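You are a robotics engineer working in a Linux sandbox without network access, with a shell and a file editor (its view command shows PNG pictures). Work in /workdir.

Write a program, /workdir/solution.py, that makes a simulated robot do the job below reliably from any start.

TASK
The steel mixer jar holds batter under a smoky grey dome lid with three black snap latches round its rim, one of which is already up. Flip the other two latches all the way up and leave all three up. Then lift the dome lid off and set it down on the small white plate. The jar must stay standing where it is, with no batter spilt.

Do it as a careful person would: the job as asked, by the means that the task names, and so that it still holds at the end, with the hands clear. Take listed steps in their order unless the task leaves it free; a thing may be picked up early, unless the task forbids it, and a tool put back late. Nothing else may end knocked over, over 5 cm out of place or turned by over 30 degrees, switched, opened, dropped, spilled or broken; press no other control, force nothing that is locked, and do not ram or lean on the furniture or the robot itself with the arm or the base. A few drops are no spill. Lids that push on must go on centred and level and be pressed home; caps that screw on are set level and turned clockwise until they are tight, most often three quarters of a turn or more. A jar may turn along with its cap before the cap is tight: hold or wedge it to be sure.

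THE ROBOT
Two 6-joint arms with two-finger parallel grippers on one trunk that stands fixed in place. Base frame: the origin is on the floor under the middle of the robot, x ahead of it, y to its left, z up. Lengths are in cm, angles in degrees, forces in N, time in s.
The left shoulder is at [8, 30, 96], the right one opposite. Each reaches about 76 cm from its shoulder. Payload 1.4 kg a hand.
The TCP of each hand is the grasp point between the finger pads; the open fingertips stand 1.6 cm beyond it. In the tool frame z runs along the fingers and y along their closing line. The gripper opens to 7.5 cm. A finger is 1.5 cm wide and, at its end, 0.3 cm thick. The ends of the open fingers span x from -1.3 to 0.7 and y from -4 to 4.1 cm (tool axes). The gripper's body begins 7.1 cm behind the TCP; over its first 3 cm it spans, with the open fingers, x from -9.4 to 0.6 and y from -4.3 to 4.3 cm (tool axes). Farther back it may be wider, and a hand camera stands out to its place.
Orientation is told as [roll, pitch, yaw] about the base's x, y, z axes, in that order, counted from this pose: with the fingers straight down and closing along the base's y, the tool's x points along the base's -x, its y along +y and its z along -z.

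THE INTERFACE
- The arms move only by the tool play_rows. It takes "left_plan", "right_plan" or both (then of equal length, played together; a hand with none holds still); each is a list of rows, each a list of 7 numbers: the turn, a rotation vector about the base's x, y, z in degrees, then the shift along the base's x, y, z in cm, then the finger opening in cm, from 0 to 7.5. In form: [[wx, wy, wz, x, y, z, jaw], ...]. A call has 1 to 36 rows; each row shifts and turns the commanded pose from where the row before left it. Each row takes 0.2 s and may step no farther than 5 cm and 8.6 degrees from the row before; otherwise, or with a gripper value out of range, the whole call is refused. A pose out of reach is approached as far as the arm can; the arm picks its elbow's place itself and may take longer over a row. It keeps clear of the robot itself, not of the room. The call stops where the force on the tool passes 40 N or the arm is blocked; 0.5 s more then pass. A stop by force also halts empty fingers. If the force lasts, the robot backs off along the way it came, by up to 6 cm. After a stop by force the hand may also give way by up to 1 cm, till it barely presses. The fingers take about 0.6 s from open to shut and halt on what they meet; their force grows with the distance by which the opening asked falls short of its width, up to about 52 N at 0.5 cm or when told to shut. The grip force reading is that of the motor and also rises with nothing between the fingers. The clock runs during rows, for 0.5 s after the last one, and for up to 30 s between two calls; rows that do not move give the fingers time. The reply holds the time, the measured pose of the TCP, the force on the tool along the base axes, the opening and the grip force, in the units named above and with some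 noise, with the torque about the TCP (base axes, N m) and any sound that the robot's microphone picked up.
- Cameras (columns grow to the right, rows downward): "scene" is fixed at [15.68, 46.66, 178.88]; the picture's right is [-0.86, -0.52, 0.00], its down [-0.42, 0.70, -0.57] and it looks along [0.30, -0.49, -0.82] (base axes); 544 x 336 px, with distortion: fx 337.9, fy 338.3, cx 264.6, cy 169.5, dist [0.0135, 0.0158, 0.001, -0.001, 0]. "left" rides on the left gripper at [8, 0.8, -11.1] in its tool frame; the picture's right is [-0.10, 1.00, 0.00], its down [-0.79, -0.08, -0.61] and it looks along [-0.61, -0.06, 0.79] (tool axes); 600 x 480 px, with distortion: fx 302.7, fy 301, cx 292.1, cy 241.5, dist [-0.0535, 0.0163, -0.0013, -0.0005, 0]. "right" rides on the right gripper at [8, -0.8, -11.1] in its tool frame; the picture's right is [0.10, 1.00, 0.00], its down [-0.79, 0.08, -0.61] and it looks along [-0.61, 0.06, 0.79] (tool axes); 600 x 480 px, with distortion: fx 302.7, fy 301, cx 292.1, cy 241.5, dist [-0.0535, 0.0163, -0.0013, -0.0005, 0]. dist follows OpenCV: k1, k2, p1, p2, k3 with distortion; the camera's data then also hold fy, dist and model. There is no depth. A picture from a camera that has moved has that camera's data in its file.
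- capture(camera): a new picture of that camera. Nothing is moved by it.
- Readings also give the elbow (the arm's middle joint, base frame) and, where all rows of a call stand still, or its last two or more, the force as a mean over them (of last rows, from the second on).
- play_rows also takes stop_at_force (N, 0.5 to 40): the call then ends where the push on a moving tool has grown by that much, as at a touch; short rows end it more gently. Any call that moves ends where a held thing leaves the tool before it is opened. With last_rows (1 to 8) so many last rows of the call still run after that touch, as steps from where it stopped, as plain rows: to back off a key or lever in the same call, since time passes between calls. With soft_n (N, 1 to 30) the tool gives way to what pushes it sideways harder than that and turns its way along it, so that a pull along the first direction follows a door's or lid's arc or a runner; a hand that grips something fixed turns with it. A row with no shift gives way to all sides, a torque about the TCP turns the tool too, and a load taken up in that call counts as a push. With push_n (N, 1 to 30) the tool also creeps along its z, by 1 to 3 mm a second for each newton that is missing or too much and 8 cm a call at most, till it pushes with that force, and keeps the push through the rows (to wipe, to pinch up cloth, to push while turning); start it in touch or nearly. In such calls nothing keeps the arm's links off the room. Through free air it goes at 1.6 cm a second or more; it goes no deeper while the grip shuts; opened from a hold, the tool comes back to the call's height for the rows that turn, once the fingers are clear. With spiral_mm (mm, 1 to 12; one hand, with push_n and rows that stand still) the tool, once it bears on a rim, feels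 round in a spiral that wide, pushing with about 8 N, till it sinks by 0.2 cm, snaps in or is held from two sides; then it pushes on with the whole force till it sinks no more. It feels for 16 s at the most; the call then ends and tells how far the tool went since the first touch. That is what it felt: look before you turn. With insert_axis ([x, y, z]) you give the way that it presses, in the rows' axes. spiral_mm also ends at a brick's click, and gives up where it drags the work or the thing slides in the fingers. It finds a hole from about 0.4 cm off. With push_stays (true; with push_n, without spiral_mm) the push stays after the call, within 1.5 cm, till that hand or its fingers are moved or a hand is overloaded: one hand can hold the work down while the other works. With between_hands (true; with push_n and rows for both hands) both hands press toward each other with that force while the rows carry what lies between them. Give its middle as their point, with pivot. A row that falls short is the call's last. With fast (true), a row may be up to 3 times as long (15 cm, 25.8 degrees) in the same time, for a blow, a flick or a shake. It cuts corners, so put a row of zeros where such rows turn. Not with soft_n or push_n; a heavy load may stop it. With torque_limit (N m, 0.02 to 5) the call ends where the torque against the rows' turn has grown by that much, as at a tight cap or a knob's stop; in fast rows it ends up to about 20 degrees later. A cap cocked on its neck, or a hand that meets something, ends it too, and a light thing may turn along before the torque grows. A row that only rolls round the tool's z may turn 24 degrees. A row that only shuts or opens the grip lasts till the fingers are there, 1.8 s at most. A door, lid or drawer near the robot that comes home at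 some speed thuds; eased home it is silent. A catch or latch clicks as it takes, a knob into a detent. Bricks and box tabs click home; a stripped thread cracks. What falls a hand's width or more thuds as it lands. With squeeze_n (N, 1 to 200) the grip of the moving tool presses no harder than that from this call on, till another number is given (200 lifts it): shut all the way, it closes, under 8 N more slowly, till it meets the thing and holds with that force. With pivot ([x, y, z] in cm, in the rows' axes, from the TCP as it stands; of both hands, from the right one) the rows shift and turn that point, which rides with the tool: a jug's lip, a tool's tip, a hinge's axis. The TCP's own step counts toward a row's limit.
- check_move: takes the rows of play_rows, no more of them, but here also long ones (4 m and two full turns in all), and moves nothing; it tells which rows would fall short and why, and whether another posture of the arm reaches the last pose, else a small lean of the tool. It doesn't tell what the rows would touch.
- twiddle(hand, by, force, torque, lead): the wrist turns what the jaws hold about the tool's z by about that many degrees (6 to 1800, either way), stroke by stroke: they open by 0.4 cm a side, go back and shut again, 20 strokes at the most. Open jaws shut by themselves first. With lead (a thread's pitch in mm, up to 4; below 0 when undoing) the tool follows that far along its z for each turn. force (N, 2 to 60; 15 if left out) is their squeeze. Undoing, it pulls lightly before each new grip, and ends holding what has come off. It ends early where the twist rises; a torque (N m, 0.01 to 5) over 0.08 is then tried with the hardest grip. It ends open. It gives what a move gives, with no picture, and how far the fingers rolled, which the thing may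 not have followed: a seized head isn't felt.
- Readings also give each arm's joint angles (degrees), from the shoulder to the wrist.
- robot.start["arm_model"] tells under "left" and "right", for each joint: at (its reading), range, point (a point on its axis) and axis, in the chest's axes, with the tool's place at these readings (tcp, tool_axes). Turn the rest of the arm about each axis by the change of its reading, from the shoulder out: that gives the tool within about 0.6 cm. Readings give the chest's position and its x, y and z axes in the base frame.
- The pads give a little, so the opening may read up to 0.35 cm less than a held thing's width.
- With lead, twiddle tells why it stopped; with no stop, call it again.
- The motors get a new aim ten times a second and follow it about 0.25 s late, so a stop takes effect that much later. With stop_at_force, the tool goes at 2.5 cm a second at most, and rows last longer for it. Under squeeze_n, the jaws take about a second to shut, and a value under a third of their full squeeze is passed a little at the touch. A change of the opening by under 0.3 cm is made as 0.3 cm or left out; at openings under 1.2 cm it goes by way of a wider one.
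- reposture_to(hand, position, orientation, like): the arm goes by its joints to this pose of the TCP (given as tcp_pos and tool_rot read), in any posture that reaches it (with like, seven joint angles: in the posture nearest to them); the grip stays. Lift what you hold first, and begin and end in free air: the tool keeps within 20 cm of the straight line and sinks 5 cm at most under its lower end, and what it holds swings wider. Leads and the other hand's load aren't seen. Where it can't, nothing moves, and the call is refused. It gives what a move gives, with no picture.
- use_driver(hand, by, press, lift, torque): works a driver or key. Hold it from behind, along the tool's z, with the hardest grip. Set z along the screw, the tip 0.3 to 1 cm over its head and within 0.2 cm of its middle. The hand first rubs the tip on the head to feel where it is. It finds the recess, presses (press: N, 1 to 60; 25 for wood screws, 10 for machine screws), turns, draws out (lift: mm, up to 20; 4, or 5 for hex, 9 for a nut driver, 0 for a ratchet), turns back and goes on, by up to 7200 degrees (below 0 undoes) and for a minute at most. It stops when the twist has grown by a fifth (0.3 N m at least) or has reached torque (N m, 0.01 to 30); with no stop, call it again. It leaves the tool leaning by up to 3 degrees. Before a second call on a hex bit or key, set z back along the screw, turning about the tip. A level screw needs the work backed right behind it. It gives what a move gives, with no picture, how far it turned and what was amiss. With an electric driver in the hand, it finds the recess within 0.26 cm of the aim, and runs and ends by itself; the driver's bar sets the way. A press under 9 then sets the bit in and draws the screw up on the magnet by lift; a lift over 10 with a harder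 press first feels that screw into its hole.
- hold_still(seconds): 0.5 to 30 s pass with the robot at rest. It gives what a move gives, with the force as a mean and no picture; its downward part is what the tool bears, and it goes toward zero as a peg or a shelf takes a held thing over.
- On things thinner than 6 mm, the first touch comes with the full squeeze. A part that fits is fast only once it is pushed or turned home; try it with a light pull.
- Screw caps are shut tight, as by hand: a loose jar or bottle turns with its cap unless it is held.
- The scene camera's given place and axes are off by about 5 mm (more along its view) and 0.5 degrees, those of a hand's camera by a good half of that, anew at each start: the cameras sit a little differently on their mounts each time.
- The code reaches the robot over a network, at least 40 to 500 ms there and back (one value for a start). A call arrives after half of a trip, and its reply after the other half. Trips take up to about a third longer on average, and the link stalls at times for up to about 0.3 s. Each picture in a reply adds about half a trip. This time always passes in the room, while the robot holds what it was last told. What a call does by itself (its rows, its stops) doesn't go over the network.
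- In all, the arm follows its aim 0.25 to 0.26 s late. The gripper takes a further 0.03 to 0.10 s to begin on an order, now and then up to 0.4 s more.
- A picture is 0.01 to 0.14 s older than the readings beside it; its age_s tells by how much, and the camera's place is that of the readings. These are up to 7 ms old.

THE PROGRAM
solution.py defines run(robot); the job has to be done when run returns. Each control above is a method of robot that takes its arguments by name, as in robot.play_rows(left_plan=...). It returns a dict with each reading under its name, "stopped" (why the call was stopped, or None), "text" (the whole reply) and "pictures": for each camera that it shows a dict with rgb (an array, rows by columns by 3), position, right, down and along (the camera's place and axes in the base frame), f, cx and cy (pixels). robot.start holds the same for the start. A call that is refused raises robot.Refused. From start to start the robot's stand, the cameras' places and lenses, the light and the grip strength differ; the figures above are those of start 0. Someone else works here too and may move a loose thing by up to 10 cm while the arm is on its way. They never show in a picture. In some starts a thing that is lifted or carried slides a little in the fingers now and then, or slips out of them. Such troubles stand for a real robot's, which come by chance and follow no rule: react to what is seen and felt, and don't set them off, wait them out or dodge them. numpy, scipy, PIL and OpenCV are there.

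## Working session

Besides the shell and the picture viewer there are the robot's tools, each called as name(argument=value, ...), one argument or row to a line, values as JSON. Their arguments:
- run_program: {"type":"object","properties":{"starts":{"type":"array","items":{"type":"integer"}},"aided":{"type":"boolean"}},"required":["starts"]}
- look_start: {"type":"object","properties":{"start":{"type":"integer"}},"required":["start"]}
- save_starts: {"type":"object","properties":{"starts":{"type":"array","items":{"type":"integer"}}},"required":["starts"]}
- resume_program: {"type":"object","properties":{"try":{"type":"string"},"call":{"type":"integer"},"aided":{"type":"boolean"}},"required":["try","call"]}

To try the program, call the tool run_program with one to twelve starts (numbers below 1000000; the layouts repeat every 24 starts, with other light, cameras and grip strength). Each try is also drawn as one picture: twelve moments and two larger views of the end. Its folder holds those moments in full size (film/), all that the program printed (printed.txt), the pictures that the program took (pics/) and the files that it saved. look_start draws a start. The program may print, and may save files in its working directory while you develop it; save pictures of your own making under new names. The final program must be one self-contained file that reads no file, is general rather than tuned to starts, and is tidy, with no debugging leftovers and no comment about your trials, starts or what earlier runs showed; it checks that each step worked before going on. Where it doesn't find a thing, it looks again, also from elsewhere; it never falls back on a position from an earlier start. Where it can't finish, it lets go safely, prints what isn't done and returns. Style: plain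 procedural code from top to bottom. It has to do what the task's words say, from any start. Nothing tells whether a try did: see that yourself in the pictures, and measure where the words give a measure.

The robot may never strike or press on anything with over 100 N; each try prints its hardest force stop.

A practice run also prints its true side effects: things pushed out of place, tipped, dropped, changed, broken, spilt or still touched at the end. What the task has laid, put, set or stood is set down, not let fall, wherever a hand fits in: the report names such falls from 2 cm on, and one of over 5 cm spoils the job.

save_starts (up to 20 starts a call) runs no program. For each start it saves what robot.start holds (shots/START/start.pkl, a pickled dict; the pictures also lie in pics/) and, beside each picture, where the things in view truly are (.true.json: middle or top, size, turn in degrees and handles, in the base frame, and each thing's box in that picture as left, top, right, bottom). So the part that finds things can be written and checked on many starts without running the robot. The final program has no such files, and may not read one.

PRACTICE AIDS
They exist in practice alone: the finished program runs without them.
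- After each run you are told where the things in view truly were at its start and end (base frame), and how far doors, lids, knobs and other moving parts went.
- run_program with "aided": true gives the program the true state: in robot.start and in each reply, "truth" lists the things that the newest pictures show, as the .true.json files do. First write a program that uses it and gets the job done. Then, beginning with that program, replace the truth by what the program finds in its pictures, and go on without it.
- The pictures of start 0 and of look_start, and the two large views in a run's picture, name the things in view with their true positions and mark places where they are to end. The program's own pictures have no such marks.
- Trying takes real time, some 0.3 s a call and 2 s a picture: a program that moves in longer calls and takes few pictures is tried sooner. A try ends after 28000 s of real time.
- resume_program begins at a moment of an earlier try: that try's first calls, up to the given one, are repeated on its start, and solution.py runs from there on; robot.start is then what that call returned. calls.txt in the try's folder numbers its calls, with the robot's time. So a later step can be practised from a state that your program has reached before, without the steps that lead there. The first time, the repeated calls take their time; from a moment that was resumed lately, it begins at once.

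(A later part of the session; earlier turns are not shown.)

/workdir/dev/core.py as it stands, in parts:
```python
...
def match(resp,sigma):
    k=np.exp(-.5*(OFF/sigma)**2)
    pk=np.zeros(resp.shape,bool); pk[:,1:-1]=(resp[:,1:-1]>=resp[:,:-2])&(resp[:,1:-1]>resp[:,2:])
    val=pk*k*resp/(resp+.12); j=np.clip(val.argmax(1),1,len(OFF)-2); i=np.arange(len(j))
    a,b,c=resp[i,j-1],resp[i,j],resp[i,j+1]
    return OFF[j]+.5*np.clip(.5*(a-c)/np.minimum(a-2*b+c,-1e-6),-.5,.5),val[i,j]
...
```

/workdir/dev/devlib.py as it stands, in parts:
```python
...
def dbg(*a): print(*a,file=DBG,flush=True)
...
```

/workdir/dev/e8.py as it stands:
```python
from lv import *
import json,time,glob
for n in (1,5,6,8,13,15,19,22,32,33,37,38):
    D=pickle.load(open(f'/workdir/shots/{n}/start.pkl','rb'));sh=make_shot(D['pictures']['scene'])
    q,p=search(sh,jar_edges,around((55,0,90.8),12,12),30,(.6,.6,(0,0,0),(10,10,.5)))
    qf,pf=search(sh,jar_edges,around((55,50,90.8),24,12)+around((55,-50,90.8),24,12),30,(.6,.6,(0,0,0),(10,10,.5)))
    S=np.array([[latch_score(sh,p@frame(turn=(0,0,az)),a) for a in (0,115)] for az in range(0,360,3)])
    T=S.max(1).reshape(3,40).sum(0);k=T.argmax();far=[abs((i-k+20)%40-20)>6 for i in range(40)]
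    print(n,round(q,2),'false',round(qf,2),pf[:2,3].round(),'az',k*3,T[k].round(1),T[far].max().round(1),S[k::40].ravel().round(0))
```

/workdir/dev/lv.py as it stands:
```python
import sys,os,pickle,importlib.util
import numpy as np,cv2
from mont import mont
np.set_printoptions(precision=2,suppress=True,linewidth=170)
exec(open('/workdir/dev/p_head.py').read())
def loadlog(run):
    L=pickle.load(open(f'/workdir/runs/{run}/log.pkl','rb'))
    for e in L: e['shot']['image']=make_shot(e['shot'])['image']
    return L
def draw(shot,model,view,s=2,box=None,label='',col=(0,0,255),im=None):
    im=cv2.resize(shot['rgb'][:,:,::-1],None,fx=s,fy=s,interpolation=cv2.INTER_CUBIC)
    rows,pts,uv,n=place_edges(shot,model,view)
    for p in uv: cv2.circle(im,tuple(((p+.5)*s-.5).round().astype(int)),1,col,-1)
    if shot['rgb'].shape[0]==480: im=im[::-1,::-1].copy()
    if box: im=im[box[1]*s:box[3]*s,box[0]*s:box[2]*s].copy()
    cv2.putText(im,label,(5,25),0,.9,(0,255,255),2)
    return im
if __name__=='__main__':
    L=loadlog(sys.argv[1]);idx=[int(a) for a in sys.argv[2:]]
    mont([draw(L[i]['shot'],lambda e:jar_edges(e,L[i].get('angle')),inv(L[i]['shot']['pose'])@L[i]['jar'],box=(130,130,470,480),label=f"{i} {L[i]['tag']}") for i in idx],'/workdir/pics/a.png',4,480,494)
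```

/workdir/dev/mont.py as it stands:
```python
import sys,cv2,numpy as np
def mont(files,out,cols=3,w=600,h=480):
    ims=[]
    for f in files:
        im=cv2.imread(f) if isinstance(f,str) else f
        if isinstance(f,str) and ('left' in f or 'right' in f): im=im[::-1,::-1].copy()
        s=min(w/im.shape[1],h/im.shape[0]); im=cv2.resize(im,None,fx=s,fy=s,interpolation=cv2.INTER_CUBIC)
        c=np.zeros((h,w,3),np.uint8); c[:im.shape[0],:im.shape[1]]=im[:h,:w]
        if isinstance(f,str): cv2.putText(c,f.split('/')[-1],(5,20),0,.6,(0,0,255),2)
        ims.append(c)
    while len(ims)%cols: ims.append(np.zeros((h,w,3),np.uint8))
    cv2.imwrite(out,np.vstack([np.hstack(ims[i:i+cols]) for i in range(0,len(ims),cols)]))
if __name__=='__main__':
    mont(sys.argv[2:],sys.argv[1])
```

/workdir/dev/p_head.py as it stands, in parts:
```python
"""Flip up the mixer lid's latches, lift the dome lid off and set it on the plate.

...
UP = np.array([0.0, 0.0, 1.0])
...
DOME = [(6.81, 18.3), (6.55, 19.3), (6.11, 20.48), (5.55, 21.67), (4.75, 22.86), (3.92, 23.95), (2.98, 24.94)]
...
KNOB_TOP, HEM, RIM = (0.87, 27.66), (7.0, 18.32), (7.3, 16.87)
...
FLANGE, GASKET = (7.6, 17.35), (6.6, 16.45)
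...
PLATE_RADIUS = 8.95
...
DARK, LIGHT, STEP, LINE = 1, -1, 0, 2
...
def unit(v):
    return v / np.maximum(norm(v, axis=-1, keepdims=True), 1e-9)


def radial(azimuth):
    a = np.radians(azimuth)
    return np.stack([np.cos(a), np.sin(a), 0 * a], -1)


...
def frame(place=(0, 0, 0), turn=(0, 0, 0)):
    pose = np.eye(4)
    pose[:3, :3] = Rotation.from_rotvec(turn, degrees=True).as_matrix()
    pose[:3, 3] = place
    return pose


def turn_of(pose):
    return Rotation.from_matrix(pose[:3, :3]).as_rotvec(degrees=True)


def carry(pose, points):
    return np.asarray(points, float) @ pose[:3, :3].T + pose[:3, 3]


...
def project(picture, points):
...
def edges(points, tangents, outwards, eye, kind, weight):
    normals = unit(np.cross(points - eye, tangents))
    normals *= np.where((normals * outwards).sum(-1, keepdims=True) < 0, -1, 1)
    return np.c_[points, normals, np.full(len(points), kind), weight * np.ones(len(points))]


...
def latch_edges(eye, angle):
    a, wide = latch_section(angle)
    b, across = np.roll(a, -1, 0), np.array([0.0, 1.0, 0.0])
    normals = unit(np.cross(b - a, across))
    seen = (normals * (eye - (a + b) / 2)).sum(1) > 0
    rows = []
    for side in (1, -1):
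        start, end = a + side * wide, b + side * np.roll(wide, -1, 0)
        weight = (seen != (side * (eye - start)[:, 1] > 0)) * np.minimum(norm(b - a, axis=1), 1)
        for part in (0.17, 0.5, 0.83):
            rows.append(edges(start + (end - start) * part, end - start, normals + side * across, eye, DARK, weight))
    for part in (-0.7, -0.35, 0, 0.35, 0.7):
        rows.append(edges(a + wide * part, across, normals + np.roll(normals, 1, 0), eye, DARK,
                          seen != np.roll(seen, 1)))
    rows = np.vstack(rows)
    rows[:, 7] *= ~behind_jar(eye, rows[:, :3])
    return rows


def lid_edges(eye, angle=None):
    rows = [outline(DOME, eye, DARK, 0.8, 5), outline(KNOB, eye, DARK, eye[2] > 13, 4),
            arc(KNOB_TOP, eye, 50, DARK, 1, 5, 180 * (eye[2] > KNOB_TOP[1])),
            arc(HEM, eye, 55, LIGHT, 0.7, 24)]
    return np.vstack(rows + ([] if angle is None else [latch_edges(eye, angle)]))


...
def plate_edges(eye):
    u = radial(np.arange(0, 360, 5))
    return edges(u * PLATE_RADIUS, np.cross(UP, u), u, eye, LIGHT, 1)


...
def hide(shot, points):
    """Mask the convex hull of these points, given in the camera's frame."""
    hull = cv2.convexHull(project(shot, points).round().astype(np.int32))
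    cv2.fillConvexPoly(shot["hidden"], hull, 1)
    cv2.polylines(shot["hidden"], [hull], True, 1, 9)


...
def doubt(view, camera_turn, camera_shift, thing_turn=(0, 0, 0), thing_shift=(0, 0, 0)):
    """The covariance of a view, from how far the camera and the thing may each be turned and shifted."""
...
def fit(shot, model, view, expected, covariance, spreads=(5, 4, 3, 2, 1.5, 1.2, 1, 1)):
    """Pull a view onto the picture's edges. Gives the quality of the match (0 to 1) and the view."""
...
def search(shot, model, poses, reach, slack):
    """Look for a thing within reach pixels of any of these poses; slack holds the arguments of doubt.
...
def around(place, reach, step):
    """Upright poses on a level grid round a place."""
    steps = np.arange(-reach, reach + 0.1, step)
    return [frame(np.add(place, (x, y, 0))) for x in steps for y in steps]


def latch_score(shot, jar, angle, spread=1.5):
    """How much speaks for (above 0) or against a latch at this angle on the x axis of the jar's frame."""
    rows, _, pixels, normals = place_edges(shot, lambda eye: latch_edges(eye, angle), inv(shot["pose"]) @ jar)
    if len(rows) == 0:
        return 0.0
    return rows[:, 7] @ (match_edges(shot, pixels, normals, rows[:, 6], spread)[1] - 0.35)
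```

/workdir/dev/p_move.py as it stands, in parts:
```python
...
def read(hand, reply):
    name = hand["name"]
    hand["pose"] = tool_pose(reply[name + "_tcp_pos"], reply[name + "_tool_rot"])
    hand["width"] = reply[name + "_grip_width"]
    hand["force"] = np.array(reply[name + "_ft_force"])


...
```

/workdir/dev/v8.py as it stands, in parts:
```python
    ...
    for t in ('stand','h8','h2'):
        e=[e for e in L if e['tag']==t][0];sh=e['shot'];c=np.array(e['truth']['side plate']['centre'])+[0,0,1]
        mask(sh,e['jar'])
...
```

View /workdir/pics/a.png

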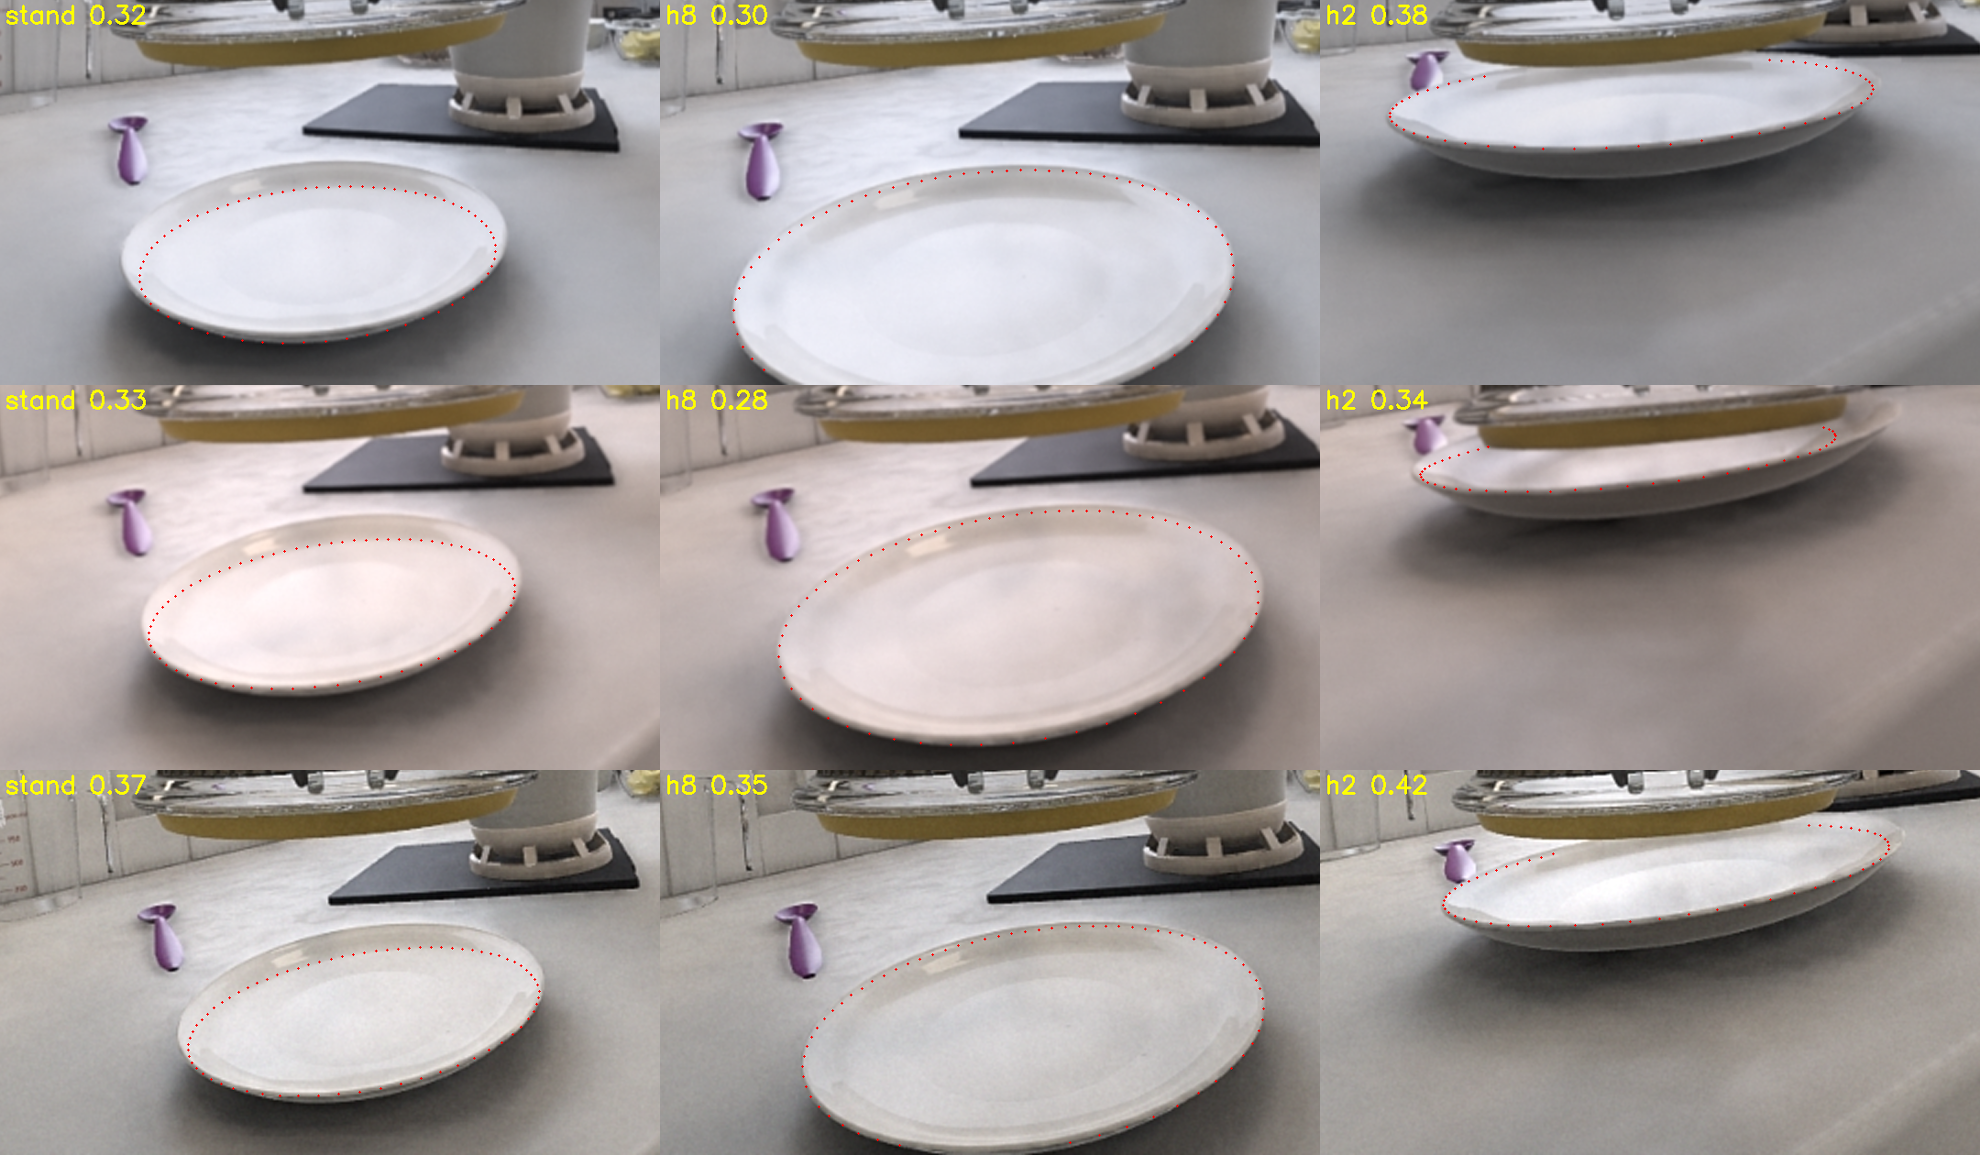

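```bash
cd /workdir/dev; python - <<'E'
s=open('p_head.py').read()
s=s.replace('''    u = radial(np.arange(0, 360, 5))
    return edges(u * PLATE_RADIUS, np.cross(UP, u), u, eye, LIGHT, 1)
''','''    u = radial(np.arange(0, 360, 5))
    return edges(u * PLATE_RADIUS, np.cross(UP, u), u, eye, np.where(u @ eye > PLATE_RADIUS, LIGHT, STEP), 1)
''')
open('p_head.py','w').write(s)
E
cat > e9.py <<'E'
from lv import *
import time,glob
def mask(sh,lid):
    u=radial(np.arange(0,360,15));hide(sh,carry(inv(sh['pose'])@lid,np.vstack([u*r+UP*z for r,z in (GASKET,FLANGE,DOME[3],KNOB_TOP)])))
ims=[]
for run in sorted(glob.glob('/workdir/runs/01[45]_*')):
    run=run.split('/')[-1];L=loadlog(run);o=''
    for t in ('home','stand','h8','h4','h2'):
        e=[e for e in L if e['tag']==t]
        if not e: continue
        e=e[0];sh=e['shot'];c=np.array(e['truth']['side plate']['centre'])+[0,0,1]
        if t!='home':
            exp=inv(sh['pose'])@e['jar'];ql,v=fit(sh,loose_lid_edges,exp,exp,doubt(exp,3,.5));lid=sh['pose']@v;mask(sh,lid)
        q,p=search(sh,plate_edges,around((50,22,92),16,4) if t=='home' else around(c,8,4),50,(3,1,(0,0,0),(5,5,1)))
        if t=='home': o+=f" |{q:.2f} {(p[:3,3]-c).round(1)}"
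        else:
            rel=inv(p)@lid;err=carry(rel,(0,0,20.9))-(np.array(e['truth']['dome lid']['centre'])-c)
            o+=f" |{t} {q:.2f} {err.round(1)} {np.degrees(np.arccos(rel[2,2]))-e['truth']['dome lid']['tilt']:.0f}"
    print(run[9:],o.replace('  ',' '))
E
python e9.py
```

```text
0  |0.59 [0.8 1.5 0.4] |h8 0.48 [-0.1 0.2 0.3] -1 |h4 0.42 [-0.8 0.1 0.2] -2 |h2 0.40 [-8.  4.5 3.1] -1
1  |0.58 [-0.8 -0.1 -1.4] |h8 0.52 [-0.1 -0. -0. ] -1 |h4 0.46 [ 0.4 -0. -0.4] -0 |h2 0.53 [ 0.5 0.1 -0.3] -0
12  |0.56 [-0.4 0.7 -1.3] |stand 0.48 [-0.2 0.1 0. ] -1 |h8 0.51 [-0.1 0.2 -0. ] -0 |h4 0.37 [ 0.2 -0.1 -0.3] -1 |h2 0.38 [-2.5 1.7 0.8] 2
13  |0.52 [-0.1 -1.1 -0.1] |stand 0.46 [-0.1 0.3 -0.1] -1 |h8 0.47 [-0.1 0.1 -0. ] -1 |h4 0.43 [-0.2 0.2 -0.1] -0 |h2 0.32 [-4.1 0.9 1.2] -1
14  |0.54 [ 0.2 -0. -0.2] |stand 0.48 [-0.2 0.4 0.2] 1 |h8 0.51 [-0.2 0.2 0.1] -0 |h4 0.38 [ 0.1 0.2 -0.2] -0 |h2 0.31 [-8.4 4.7 3.5] 2
15  |0.56 [0.6 0.6 0.5] |stand 0.46 [-0.1 0.1 0.1] 0 |h8 0.42 [-0.1 0. -0. ] 0 |h4 0.31 [-1.6 1.1 0.9] -0 |h2 0.37 [-12.3  6.2  3.9] 4
16  |0.53 [0.6 0.7 0.5] |stand 0.45 [-0.1 -0.2 0.1] -0 |h8 0.48 [-0.1 0.1 0.1] -0 |h4 0.32 [-1.6 1.1 1. ] -3 |h2 0.43 [-14.2  5.8  4.3] -0
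17  |0.55 [0.4 0.5 0.4] |stand 0.49 [-0.1 0.2 -0.1] 0 |h8 0.43 [-0.1 0.2 -0.1] 0 |h4 0.34 [-1.7 1.  0.9] 1 |h2 0.37 [-12.8  5.6  4. ] 7
18  |0.53 [1.2 1. 1.3] |stand 0.42 [-0.2 -0. -0. ] 1 |h8 0.45 [-0.1 -0. -0.1] 1 |h4 0.29 [-11.  5.2  4.5] 4 |h2 0.42 [-9.9 5.  3.6] 0
19  |0.58 [-0.2 -0.9 -0.6] |stand 0.54 [-0.1 0.2 -0.1] -1 |h8 0.51 [-0.1 0.1 -0. ] -0 |h4 0.42 [ 0.6 0.1 -0.4] 0 |h2 0.38 [-2.3 0.6 0.6] -2
20  |0.54 [0.9 0.4 1.1] |stand 0.45 [-0.2 0.2 0.1] 0 |h8 0.45 [-0.2 0.1 0.1] 1 |h4 0.28 [-8.9 4.6 4.1] 3 |h2 0.40 [-8.8 5.6 3.6] 0
21  |0.55 [0.7 1.3 0.6] |stand 0.51 [-0.2 0.2 -0. ] -0 |h8 0.50 [-0.1 0. -0.1] -0 |h4 0.35 [-1.6 1.  0.9] 1 |h2 0.46 [-12.8  6.1  3.9] 6
```

```bash
cd /workdir/dev; cat > e10.py <<'E'
from lv import *
import time,glob
def find_latch(shot,jar,span):
    return max((latch_score(shot,jar@frame(turn=(0,0,t)),a,2.5),t,a) for t in range(-span,span+1,3) for a in range(0,121,5))
for run in sorted(glob.glob('/workdir/runs/01[45]_*')):
    run=run.split('/')[-1];L=loadlog(run);o=''
    for e in L:
        if e['tag'] not in ('far','rolled','after'): continue
        sh=e['shot'];t0=time.time()
        q,p=search(sh,jar_edges,[e['exp']],70 if e['tag']=='far' else 30,(3,1,(0,0,0),(1,1,.3)))
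        s,t,a=find_latch(sh,p,18)
        o+=f" |{e['tag'][0]} {q:.2f} s{s:.0f} {t} {a}/{e['angle']:.0f}"
    print(run[9:],o,round(time.time()-t0,1))
E
python e10.py
```

```text
0  |f 0.52 s13 0 5/0 |r 0.45 s8 0 30/28 |a 0.52 s9 0 115/115 |f 0.49 s16 0 0/0 |r 0.45 s4 3 30/29 |a 0.49 s16 -3 115/115 0.8
1  |f 0.48 s14 0 5/0 |r 0.42 s11 3 20/21 |a 0.49 s16 -3 115/115 |f 0.52 s12 3 0/0 |r 0.49 s10 0 25/25 |a 0.54 s17 0 115/115 0.9
12  |f 0.51 s17 0 5/0 |r 0.46 s12 0 30/28 |a 0.50 s17 0 115/115 |f 0.43 s11 0 0/0 |r 0.46 s4 3 25/28 |a 0.47 s11 0 115/115 0.8
13  |f 0.49 s18 -3 0/0 |r 0.43 s7 3 30/29 |a 0.48 s16 -3 115/115 |f 0.39 s7 0 0/0 |r 0.42 s4 0 30/30 |a 0.40 s16 0 115/115 0.8
14  |f 0.41 s11 0 5/0 |r 0.35 s9 0 30/28 |a 0.41 s13 0 115/115 |f 0.45 s11 -3 0/0 |r 0.47 s7 3 30/30 |a 0.46 s13 -3 115/115 0.9
15  |f 0.44 s15 0 5/0 |r 0.40 s8 -3 30/29 |a 0.42 s10 3 90/115 |f 0.43 s12 -3 0/0 |r 0.47 s4 3 30/30 |a 0.46 s12 -3 115/115 0.9
16  |f 0.53 s18 0 0/0 |r 0.45 s10 0 30/27 |a 0.51 s15 0 115/115 |f 0.40 s7 3 0/0 |r 0.47 s3 -3 30/29 |a 0.43 s9 3 115/115 1.0
17  |f 0.51 s15 0 5/0 |r 0.44 s8 -3 30/30 |a 0.51 s10 0 115/115 |f 0.49 s15 -3 0/0 |r 0.48 s6 3 30/30 |a 0.51 s12 -3 115/115 0.9
18  |f 0.44 s17 0 0/0 |r 0.38 s7 -3 30/30 |a 0.45 s10 0 115/115 |f 0.44 s15 0 0/0 |r 0.48 s3 0 35/30 |a 0.45 s14 0 115/115 0.9
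19  |f 0.46 s11 0 5/0 |r 0.42 s9 0 30/26 |a 0.46 s12 0 115/115 |f 0.49 s9 0 0/0 |r 0.52 s5 0 20/28 |a 0.54 s9 3 120/115 0.8
20  |f 0.51 s10 0 5/0 |r 0.45 s9 0 30/30 |a 0.51 s15 0 115/115 |f 0.45 s14 0 0/0 |r 0.45 s3 0 30/30 |a 0.44 s11 0 115/115 0.9
21  |f 0.46 s15 0 5/0 |r 0.41 s11 0 30/28 |a 0.46 s16 0 115/115 |f 0.50 s11 0 0/0 |r 0.49 s5 3 30/29 |a 0.50 s16 -3 115/115 0.8
```

```bash
cd /workdir/dev; cat > v9.py <<'E'
from lv import *
ims=[]
for run,t,k in (('015_start15','after',0),('015_start15','off',0),('015_start19','after',1),('015_start16','after',1),('015_start15','far',0),('015_start13','far',1),('015_start16','rolled',1),('015_start17','after',0)):
    L=loadlog(run);e=[e for e in L if e['tag']==t][k];sh=e['shot']
    q,p=search(sh,jar_edges,[e['exp']],70 if t=='far' else 30,(3,1,(0,0,0),(1,1,.3)))
    s,tt,a=max((latch_score(sh,p@frame(turn=(0,0,t)),a,2.5),t,a) for t in range(-18,19,3) for a in range(0,121,5))
    v=inv(sh['pose'])@p@frame(turn=(0,0,tt));u=project(sh,carry(v,(8,0,19)));u=(np.array([599,479])-u).astype(int)
    ims.append(draw(sh,lambda e:latch_edges(e,a),v,s=3,box=(max(u[0]-75,0),max(u[1]-85,0),u[0]+75,u[1]+75),label=f'{t} {a} {s:.0f}'))
mont(ims,'/workdir/pics/a.png',4,450,480)
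E
python v9.py
```

```text
(no output)
```

View /workdir/pics/a.png

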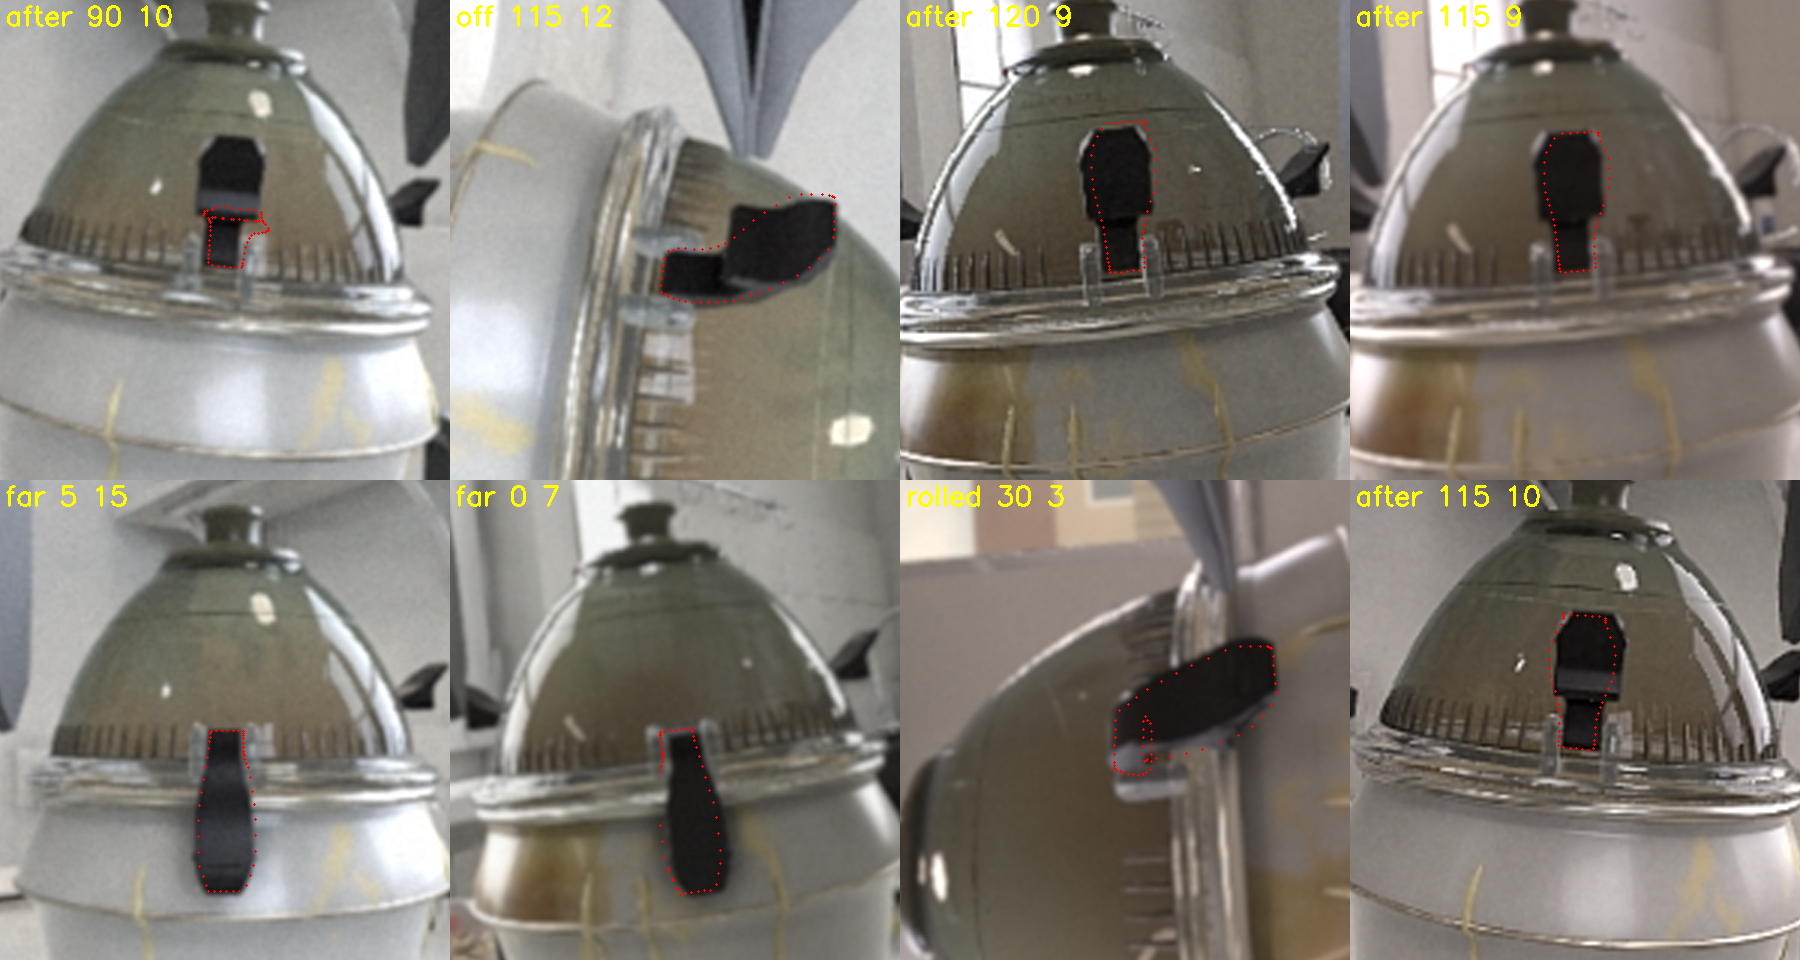

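```bash
cd /workdir/dev; python - <<'E'
s=open('p_head.py').read()
s=s.replace("        weight = (seen != (side * (eye - start)[:, 1] > 0)) * np.minimum(norm(b - a, axis=1), 1)\n",
"        length = norm(np.cross(b - a, unit(eye - start)), axis=1)\n        weight = (seen != (side * (eye - start)[:, 1] > 0)) * np.minimum(length, 1)\n")
s=s.replace("""                          seen != np.roll(seen, 1)))""","""                          0.7 * (seen != np.roll(seen, 1))))""")
open('p_head.py','w').write(s)
E
sed -i 's/range(-span,span+1,3)/range(-span,span+1,2)/; s/find_latch(sh,p,18)/find_latch(sh,p,10)/' e10.py; python e10.py;  python e8.py | cut -c1-100
```

```text
0  |f 0.52 s12 -2 0/0 |r 0.45 s7 2 30/28 |a 0.52 s10 -2 120/115 |f 0.49 s14 0 0/0 |r 0.45 s5 4 30/29 |a 0.49 s10 -4 115/115 0.9
1  |f 0.48 s11 -2 0/0 |r 0.42 s9 2 20/21 |a 0.49 s10 -2 115/115 |f 0.52 s14 2 0/0 |r 0.49 s8 0 25/25 |a 0.54 s12 0 115/115 0.8
12  |f 0.51 s14 0 0/0 |r 0.46 s9 0 30/28 |a 0.50 s13 0 120/115 |f 0.43 s10 -2 0/0 |r 0.46 s6 2 30/28 |a 0.47 s8 0 115/115 0.8
13  |f 0.49 s12 -2 5/0 |r 0.43 s8 4 30/29 |a 0.48 s9 -4 120/115 |f 0.39 s10 2 0/0 |r 0.42 s4 0 30/30 |a 0.40 s12 0 115/115 0.9
14  |f 0.41 s10 -2 0/0 |r 0.35 s7 0 30/28 |a 0.41 s9 0 115/115 |f 0.45 s13 -2 0/0 |r 0.47 s4 2 30/30 |a 0.46 s12 -2 115/115 0.8
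15  |f 0.44 s12 0 5/0 |r 0.40 s5 -4 30/29 |a 0.42 s11 2 115/115 |f 0.43 s13 -2 0/0 |r 0.47 s4 4 30/30 |a 0.46 s12 -2 115/115 0.9
16  |f 0.53 s15 0 0/0 |r 0.45 s7 0 30/27 |a 0.51 s11 0 115/115 |f 0.40 s10 2 0/0 |r 0.47 s5 -2 30/29 |a 0.43 s12 2 115/115 0.9
17  |f 0.51 s12 0 5/0 |r 0.44 s7 -2 30/30 |a 0.51 s8 2 115/115 |f 0.49 s12 -2 0/0 |r 0.48 s4 2 30/30 |a 0.51 s12 -2 115/115 0.8
18  |f 0.44 s14 0 0/0 |r 0.38 s7 -2 30/30 |a 0.45 s8 2 115/115 |f 0.44 s13 0 0/0 |r 0.48 s5 2 30/30 |a 0.45 s10 0 115/115 0.8
19  |f 0.46 s11 -2 0/0 |r 0.42 s8 0 30/26 |a 0.46 s9 0 115/115 |f 0.49 s11 -2 0/0 |r 0.52 s6 -2 30/28 |a 0.54 s12 2 115/115 0.9
20  |f 0.51 s14 -2 0/0 |r 0.45 s7 0 30/30 |a 0.51 s12 0 120/115 |f 0.45 s12 0 0/0 |r 0.45 s4 2 30/30 |a 0.44 s8 0 115/115 0.8
21  |f 0.46 s12 0 0/0 |r 0.41 s8 0 30/28 |a 0.46 s12 0 120/115 |f 0.50 s10 -2 0/0 |r 0.49 s4 4 30/29 |a 0.50 s10 -2 115/115 0.7
1 0.5 false 0.37 [80. 46.] az 117 34.2 7.2 [ 9. -8. 14.  3. -3. 12.]
5 0.53 false 0.32 [80. 52.] az 117 24.5 2.7 [ 1. -9. 13. -2. -7. 10.]
6 0.52 false 0.3 [ 73. -68.] az 0 26.5 3.2 [-7. 15. 10. -1.  2. -2.]
8 0.38 false 0.21 [ 26. -52.] az 0 27.0 -7.3 [-1. 14.  7. -3.  6. -8.]
13 0.57 false 0.36 [82. 53.] az 117 28.4 5.3 [ 1. -8. 15. -0. -7. 12.]
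15 0.45 false 0.3 [ 70. -47.] az 0 31.3 1.7 [  0.   7.  11.   0.  14. -10.]
19 0.39 false 0.32 [80. 52.] az 117 27.9 2.0 [ 3. -9. 13. -0. -8. 12.]
22 0.42 false 0.25 [ 62. -57.] az 0 31.0 -2.7 [-2. 15. 11. -2.  6. -7.]
32 0.43 false 0.25 [ 62. -59.] az 0 29.3 -4.5 [-2. 14.  6. -3. 10. -8.]
33 0.53 false 0.33 [ 72. -65.] az 0 21.6 7.3 [-5. 11.  9. -1.  1. -7.]
37 0.47 false 0.34 [81. 51.] az 117 30.5 0.9 [ 3. -5. 15. -0. -7. 13.]
38 0.5 false 0.37 [82. 55.] az 0 25.3 5.7 [-1. 13.  3. -9.  9. -2.]
```

```bash
cd /workdir/dev; cat > e11.py <<'E'
from lv import *
import time,glob
for run in sorted(glob.glob('/workdir/runs/01[45]_*')):
    run=run.split('/')[-1];L=loadlog(run);o=''
    for e in L:
        if e['tag'] not in ('lifted','over','h8','h2'): continue
        sh=e['shot'];q,p=search(sh,loose_lid_edges,[e['jar']],16,(.3,.1,(4,4,4),(.7,.7,.7)))
        d=inv(e['jar'])@p
        o+=f" |{q:.2f} {(carry(d,(7.6,0,18.85))-(7.6,0,18.85)).round(1)}{turn_of(d).round(0).astype(int)}"
    print(run[9:],o.replace('  ',' '))
E
python e11.py; cd /workdir/runs; grep -h -o "\['[^]]*heard[^]]*\]" 015_*/dbg.txt | sort | uniq -c; grep -c . 015_start12/dbg.txt
```

```text
0  |0.50 [ 0. -0. 0.][ 0 -1 0] |0.52 [-0.1 0. -0. ][ 1 -2 0] |0.55 [-0.5 0. -0. ][ 0 -4 0] |0.57 [-0.4 0. -0. ][ 0 -4 0]
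1  |0.53 [-0.3 -0.  0. ][-1 -1 1] |0.62 [-0.2 0.  0. ][0 0 0] |0.59 [-0.1 0.  0. ][-1 0 0] |0.61 [-0.2 0.  0. ][0 0 0]
12  |0.52 [-0.3 -0.  0. ][-1 0 1] |0.58 [ 0. -0. 0.][0 1 0] |0.56 [-0.1 -0.  0. ][0 1 0] |0.58 [-0. -0. 0.][0 1 0]
13  |0.45 [-0.2 0.  0. ][-1 0 1] |0.57 [-0. -0. 0.][0 1 0] |0.57 [-0.1 -0.  0. ][0 1 0] |0.61 [-0.2 -0.  0. ][0 0 0]
14  |0.53 [ 0.1 -0.  0. ][ 0 -1 0] |0.61 [ 0.1 -0.  0. ][ 0 -1 0] |0.60 [-0.1 0.  0. ][ 0 -2 0] |0.62 [ 0.1 -0.  0. ][ 0 -1 0]
15  |0.54 [ 0.1 -0. -0. ][0 0 0] |0.62 [ 0. -0. 0.][0 0 0] |0.61 [-0.1 0.  0. ][ 0 -1 0] |0.62 [-0. -0. 0.][0 0 0]
16  |0.54 [-0.1 0.  0. ][-1 -1 1] |0.56 [0. 0. 0.][0 0 0] |0.56 [ 0. -0. 0.][0 0 0] |0.59 [ 0.1 -0.  0. ][ 0 -3 0]
17  |0.58 [-0.1 -0.  0. ][0 0 1] |0.59 [ 0.1 -0.  0. ][0 1 0] |0.60 [ 0.1 -0.  0. ][0 1 0] |0.61 [-0.1 -0.  0. ][0 0 0]
18  |0.55 [-0.2 0.  0. ][-1 -1 1] |0.60 [ 0.1 -0.  0. ][0 1 0] |0.60 [-0.1 -0.  0. ][0 0 0] |0.61 [-0.1 -0.  0.1][0 0 0]
19  |0.61 [ 0.1 -0.  0. ][-1 0 0] |0.63 [ 0.3 -0.  0. ][0 2 0] |0.61 [0.3 0. 0. ][0 2 0] |0.63 [0.2 0. 0. ][ 0 1 -1]
20  |0.51 [ 0.1 -0.  0. ][ 0 -1 0] |0.59 [0. 0. 0.][0 0 0] |0.59 [-0.1 -0.  0. ][ 0 -1 0] |0.61 [-0.2 -0.  0. ][ 0 -1 0]
21  |0.55 [-0.2 -0.  0. ][-1 -1 1] |0.61 [ 0.1 -0.  0. ][0 1 0] |0.61 [-0.1 0.  0. ][0 0 0] |0.63 [-0. -0. 0.][0 0 0]
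     13 ['heard: pop']
      3 ['heard: snap']
200
```

```bash
cd /workdir/dev; cat > v10.py <<'E'
from lv import *
ims=[]
for run in ('015_start12','015_start16'):
    L=loadlog(run)
    for t in ('away','check','end'):
        e=[e for e in L if e['tag']==t][0];sh=e['shot'];c=np.array(e['truth']['side plate']['centre'])+[0,0,1]
        q,lid=search(sh,lambda eye:lid_edges(eye,115),[frame(c-UP*17.3,(0,0,155))],60,(3,1,(2,2,5),(1,1,.3)))
        im=draw(sh,lambda eye:lid_edges(eye,115),inv(sh['pose'])@lid,s=2,box=(100,120,500,440),label=f'{t} {q:.2f}');ims.append(im)
mont(ims,'/workdir/pics/a.png',3,600,480)
E
python v10.py
```

```text
(no output)
```

View /workdir/pics/a.png

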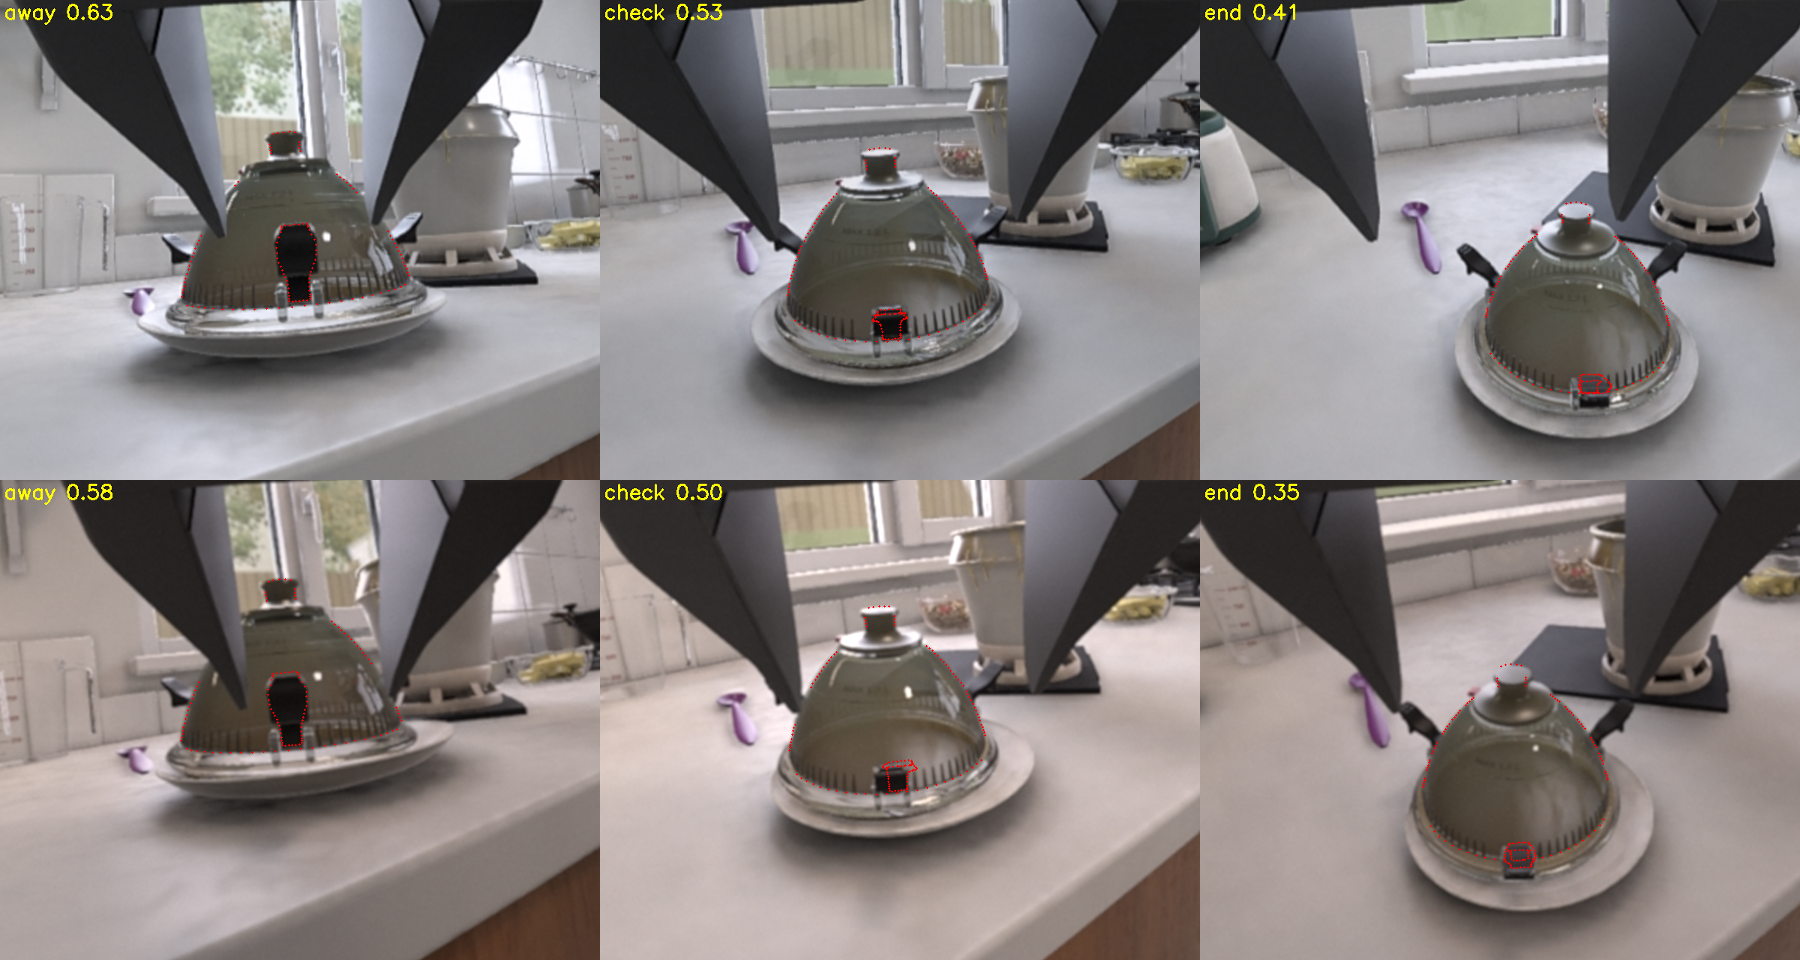

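```bash
cd /workdir/runs; python - <<'E'
import re,glob,ast,numpy as np
for f in sorted(glob.glob('01[45]_*/dbg.txt')):
    L=open(f).read().split('\n');i=[k for k,l in enumerate(L) if l.startswith('h4')][0];o='';prev=None
    for k in range(i-2,len(L)):
        l=L[k]
        if l.startswith('open'): break
        m=re.match(r'\s+#\d+ l \S+ \d+ (\[.*?\]) (\[.*?\]) F (\[.*?\])',l)
        if m:
            p,r,F=[np.array(ast.literal_eval(x)) for x in m.groups()]
            d=re.search(r'dome  \[\S+ \S+ (\S+)\] \S+ (\d+)',L[k+1])
            if prev is not None: o+=f" |{prev[0][2]-p[2]:.2f} r{abs(r-prev[1]).max():.1f} F{F[2]-prev[2][2]:.0f} z{d.group(1)},{d.group(2)}"
            prev=p,r,F
    print(f[9:11],o)
E
```

```text
0/  |2.16 r0.8 F-2 z96.4,7 |0.36 r1.9 F2 z96.2,6 |0.27 r2.2 F1 z96.2,4 |0.44 r1.2 F0 z96.0,3 |0.86 r1.3 F-3 z95.6,4 |0.49 r1.5 F1 z95.6,4
1/  |1.84 r0.6 F0 z99.5,5 |0.92 r0.1 F2 z98.6,5 |0.88 r0.1 F-2 z97.6,5 |1.05 r0.1 F1 z96.6,5 |0.78 r0.7 F-1 z96.0,6 |-0.21 r0.7 F1 z95.6,2
12  |2.18 r0.0 F-0 z98.5,3 |0.87 r0.0 F0 z97.6,3 |0.97 r0.0 F1 z96.7,3 |0.76 r0.4 F-0 z96.0,4 |0.37 r1.5 F1 z95.9,5 |-0.08 r0.7 F-1 z95.6,2
13  |1.99 r0.4 F1 z97.7,3 |0.92 r0.1 F0 z96.8,3 |0.99 r0.1 F-0 z95.8,3 |-0.32 r1.6 F-0 z95.6,2
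14  |2.01 r0.2 F0 z97.3,2 |0.99 r0.2 F0 z96.3,2 |0.58 r1.2 F1 z95.9,1 |-0.12 r0.4 F-1 z95.6,2
15  |2.01 r0.1 F0 z96.7,4 |0.77 r0.5 F1 z96.0,4 |0.33 r1.9 F1 z95.9,3 |0.07 r0.2 F-0 z95.6,2
16  |1.83 r0.6 F0 z96.3,6 |0.26 r1.8 F3 z96.3,5 |0.34 r1.7 F1 z96.2,5 |0.58 r1.0 F1 z96.0,5 |0.51 r0.9 F0 z95.8,6 |0.77 r1.9 F-4 z95.7,5
17  |2.03 r0.1 F0 z97.0,2 |1.04 r0.1 F0 z96.0,2 |0.38 r1.5 F1 z95.8,2 |-0.13 r0.7 F-0 z95.6,2
18  |1.87 r0.7 F0 z96.1,3 |0.26 r2.0 F1 z96.0,2 |0.41 r1.5 F1 z95.9,2 |0.13 r0.1 F-0 z95.6,3
19  |1.69 r0.3 F-0 z98.6,5 |0.96 r0.3 F-0 z97.6,5 |0.97 r0.1 F0 z96.7,5 |0.58 r1.1 F2 z96.2,6 |0.46 r2.0 F-1 z96.0,8 |0.17 r1.5 F2 z96.1,9 |0.16 r2.1 F4 z96.3,11 |0.18 r2.2 F1 z96.5,13 |0.80 r1.0 F-4 z95.8,6
20  |1.89 r1.1 F-0 z96.3,3 |0.47 r1.3 F2 z96.0,2 |0.41 r1.6 F0 z95.8,1 |-0.04 r0.0 F-3 z95.6,2
21  |2.13 r0.7 F1 z96.8,3 |0.90 r0.4 F-1 z95.9,3 |-0.35 r1.5 F1 z95.6,2
```

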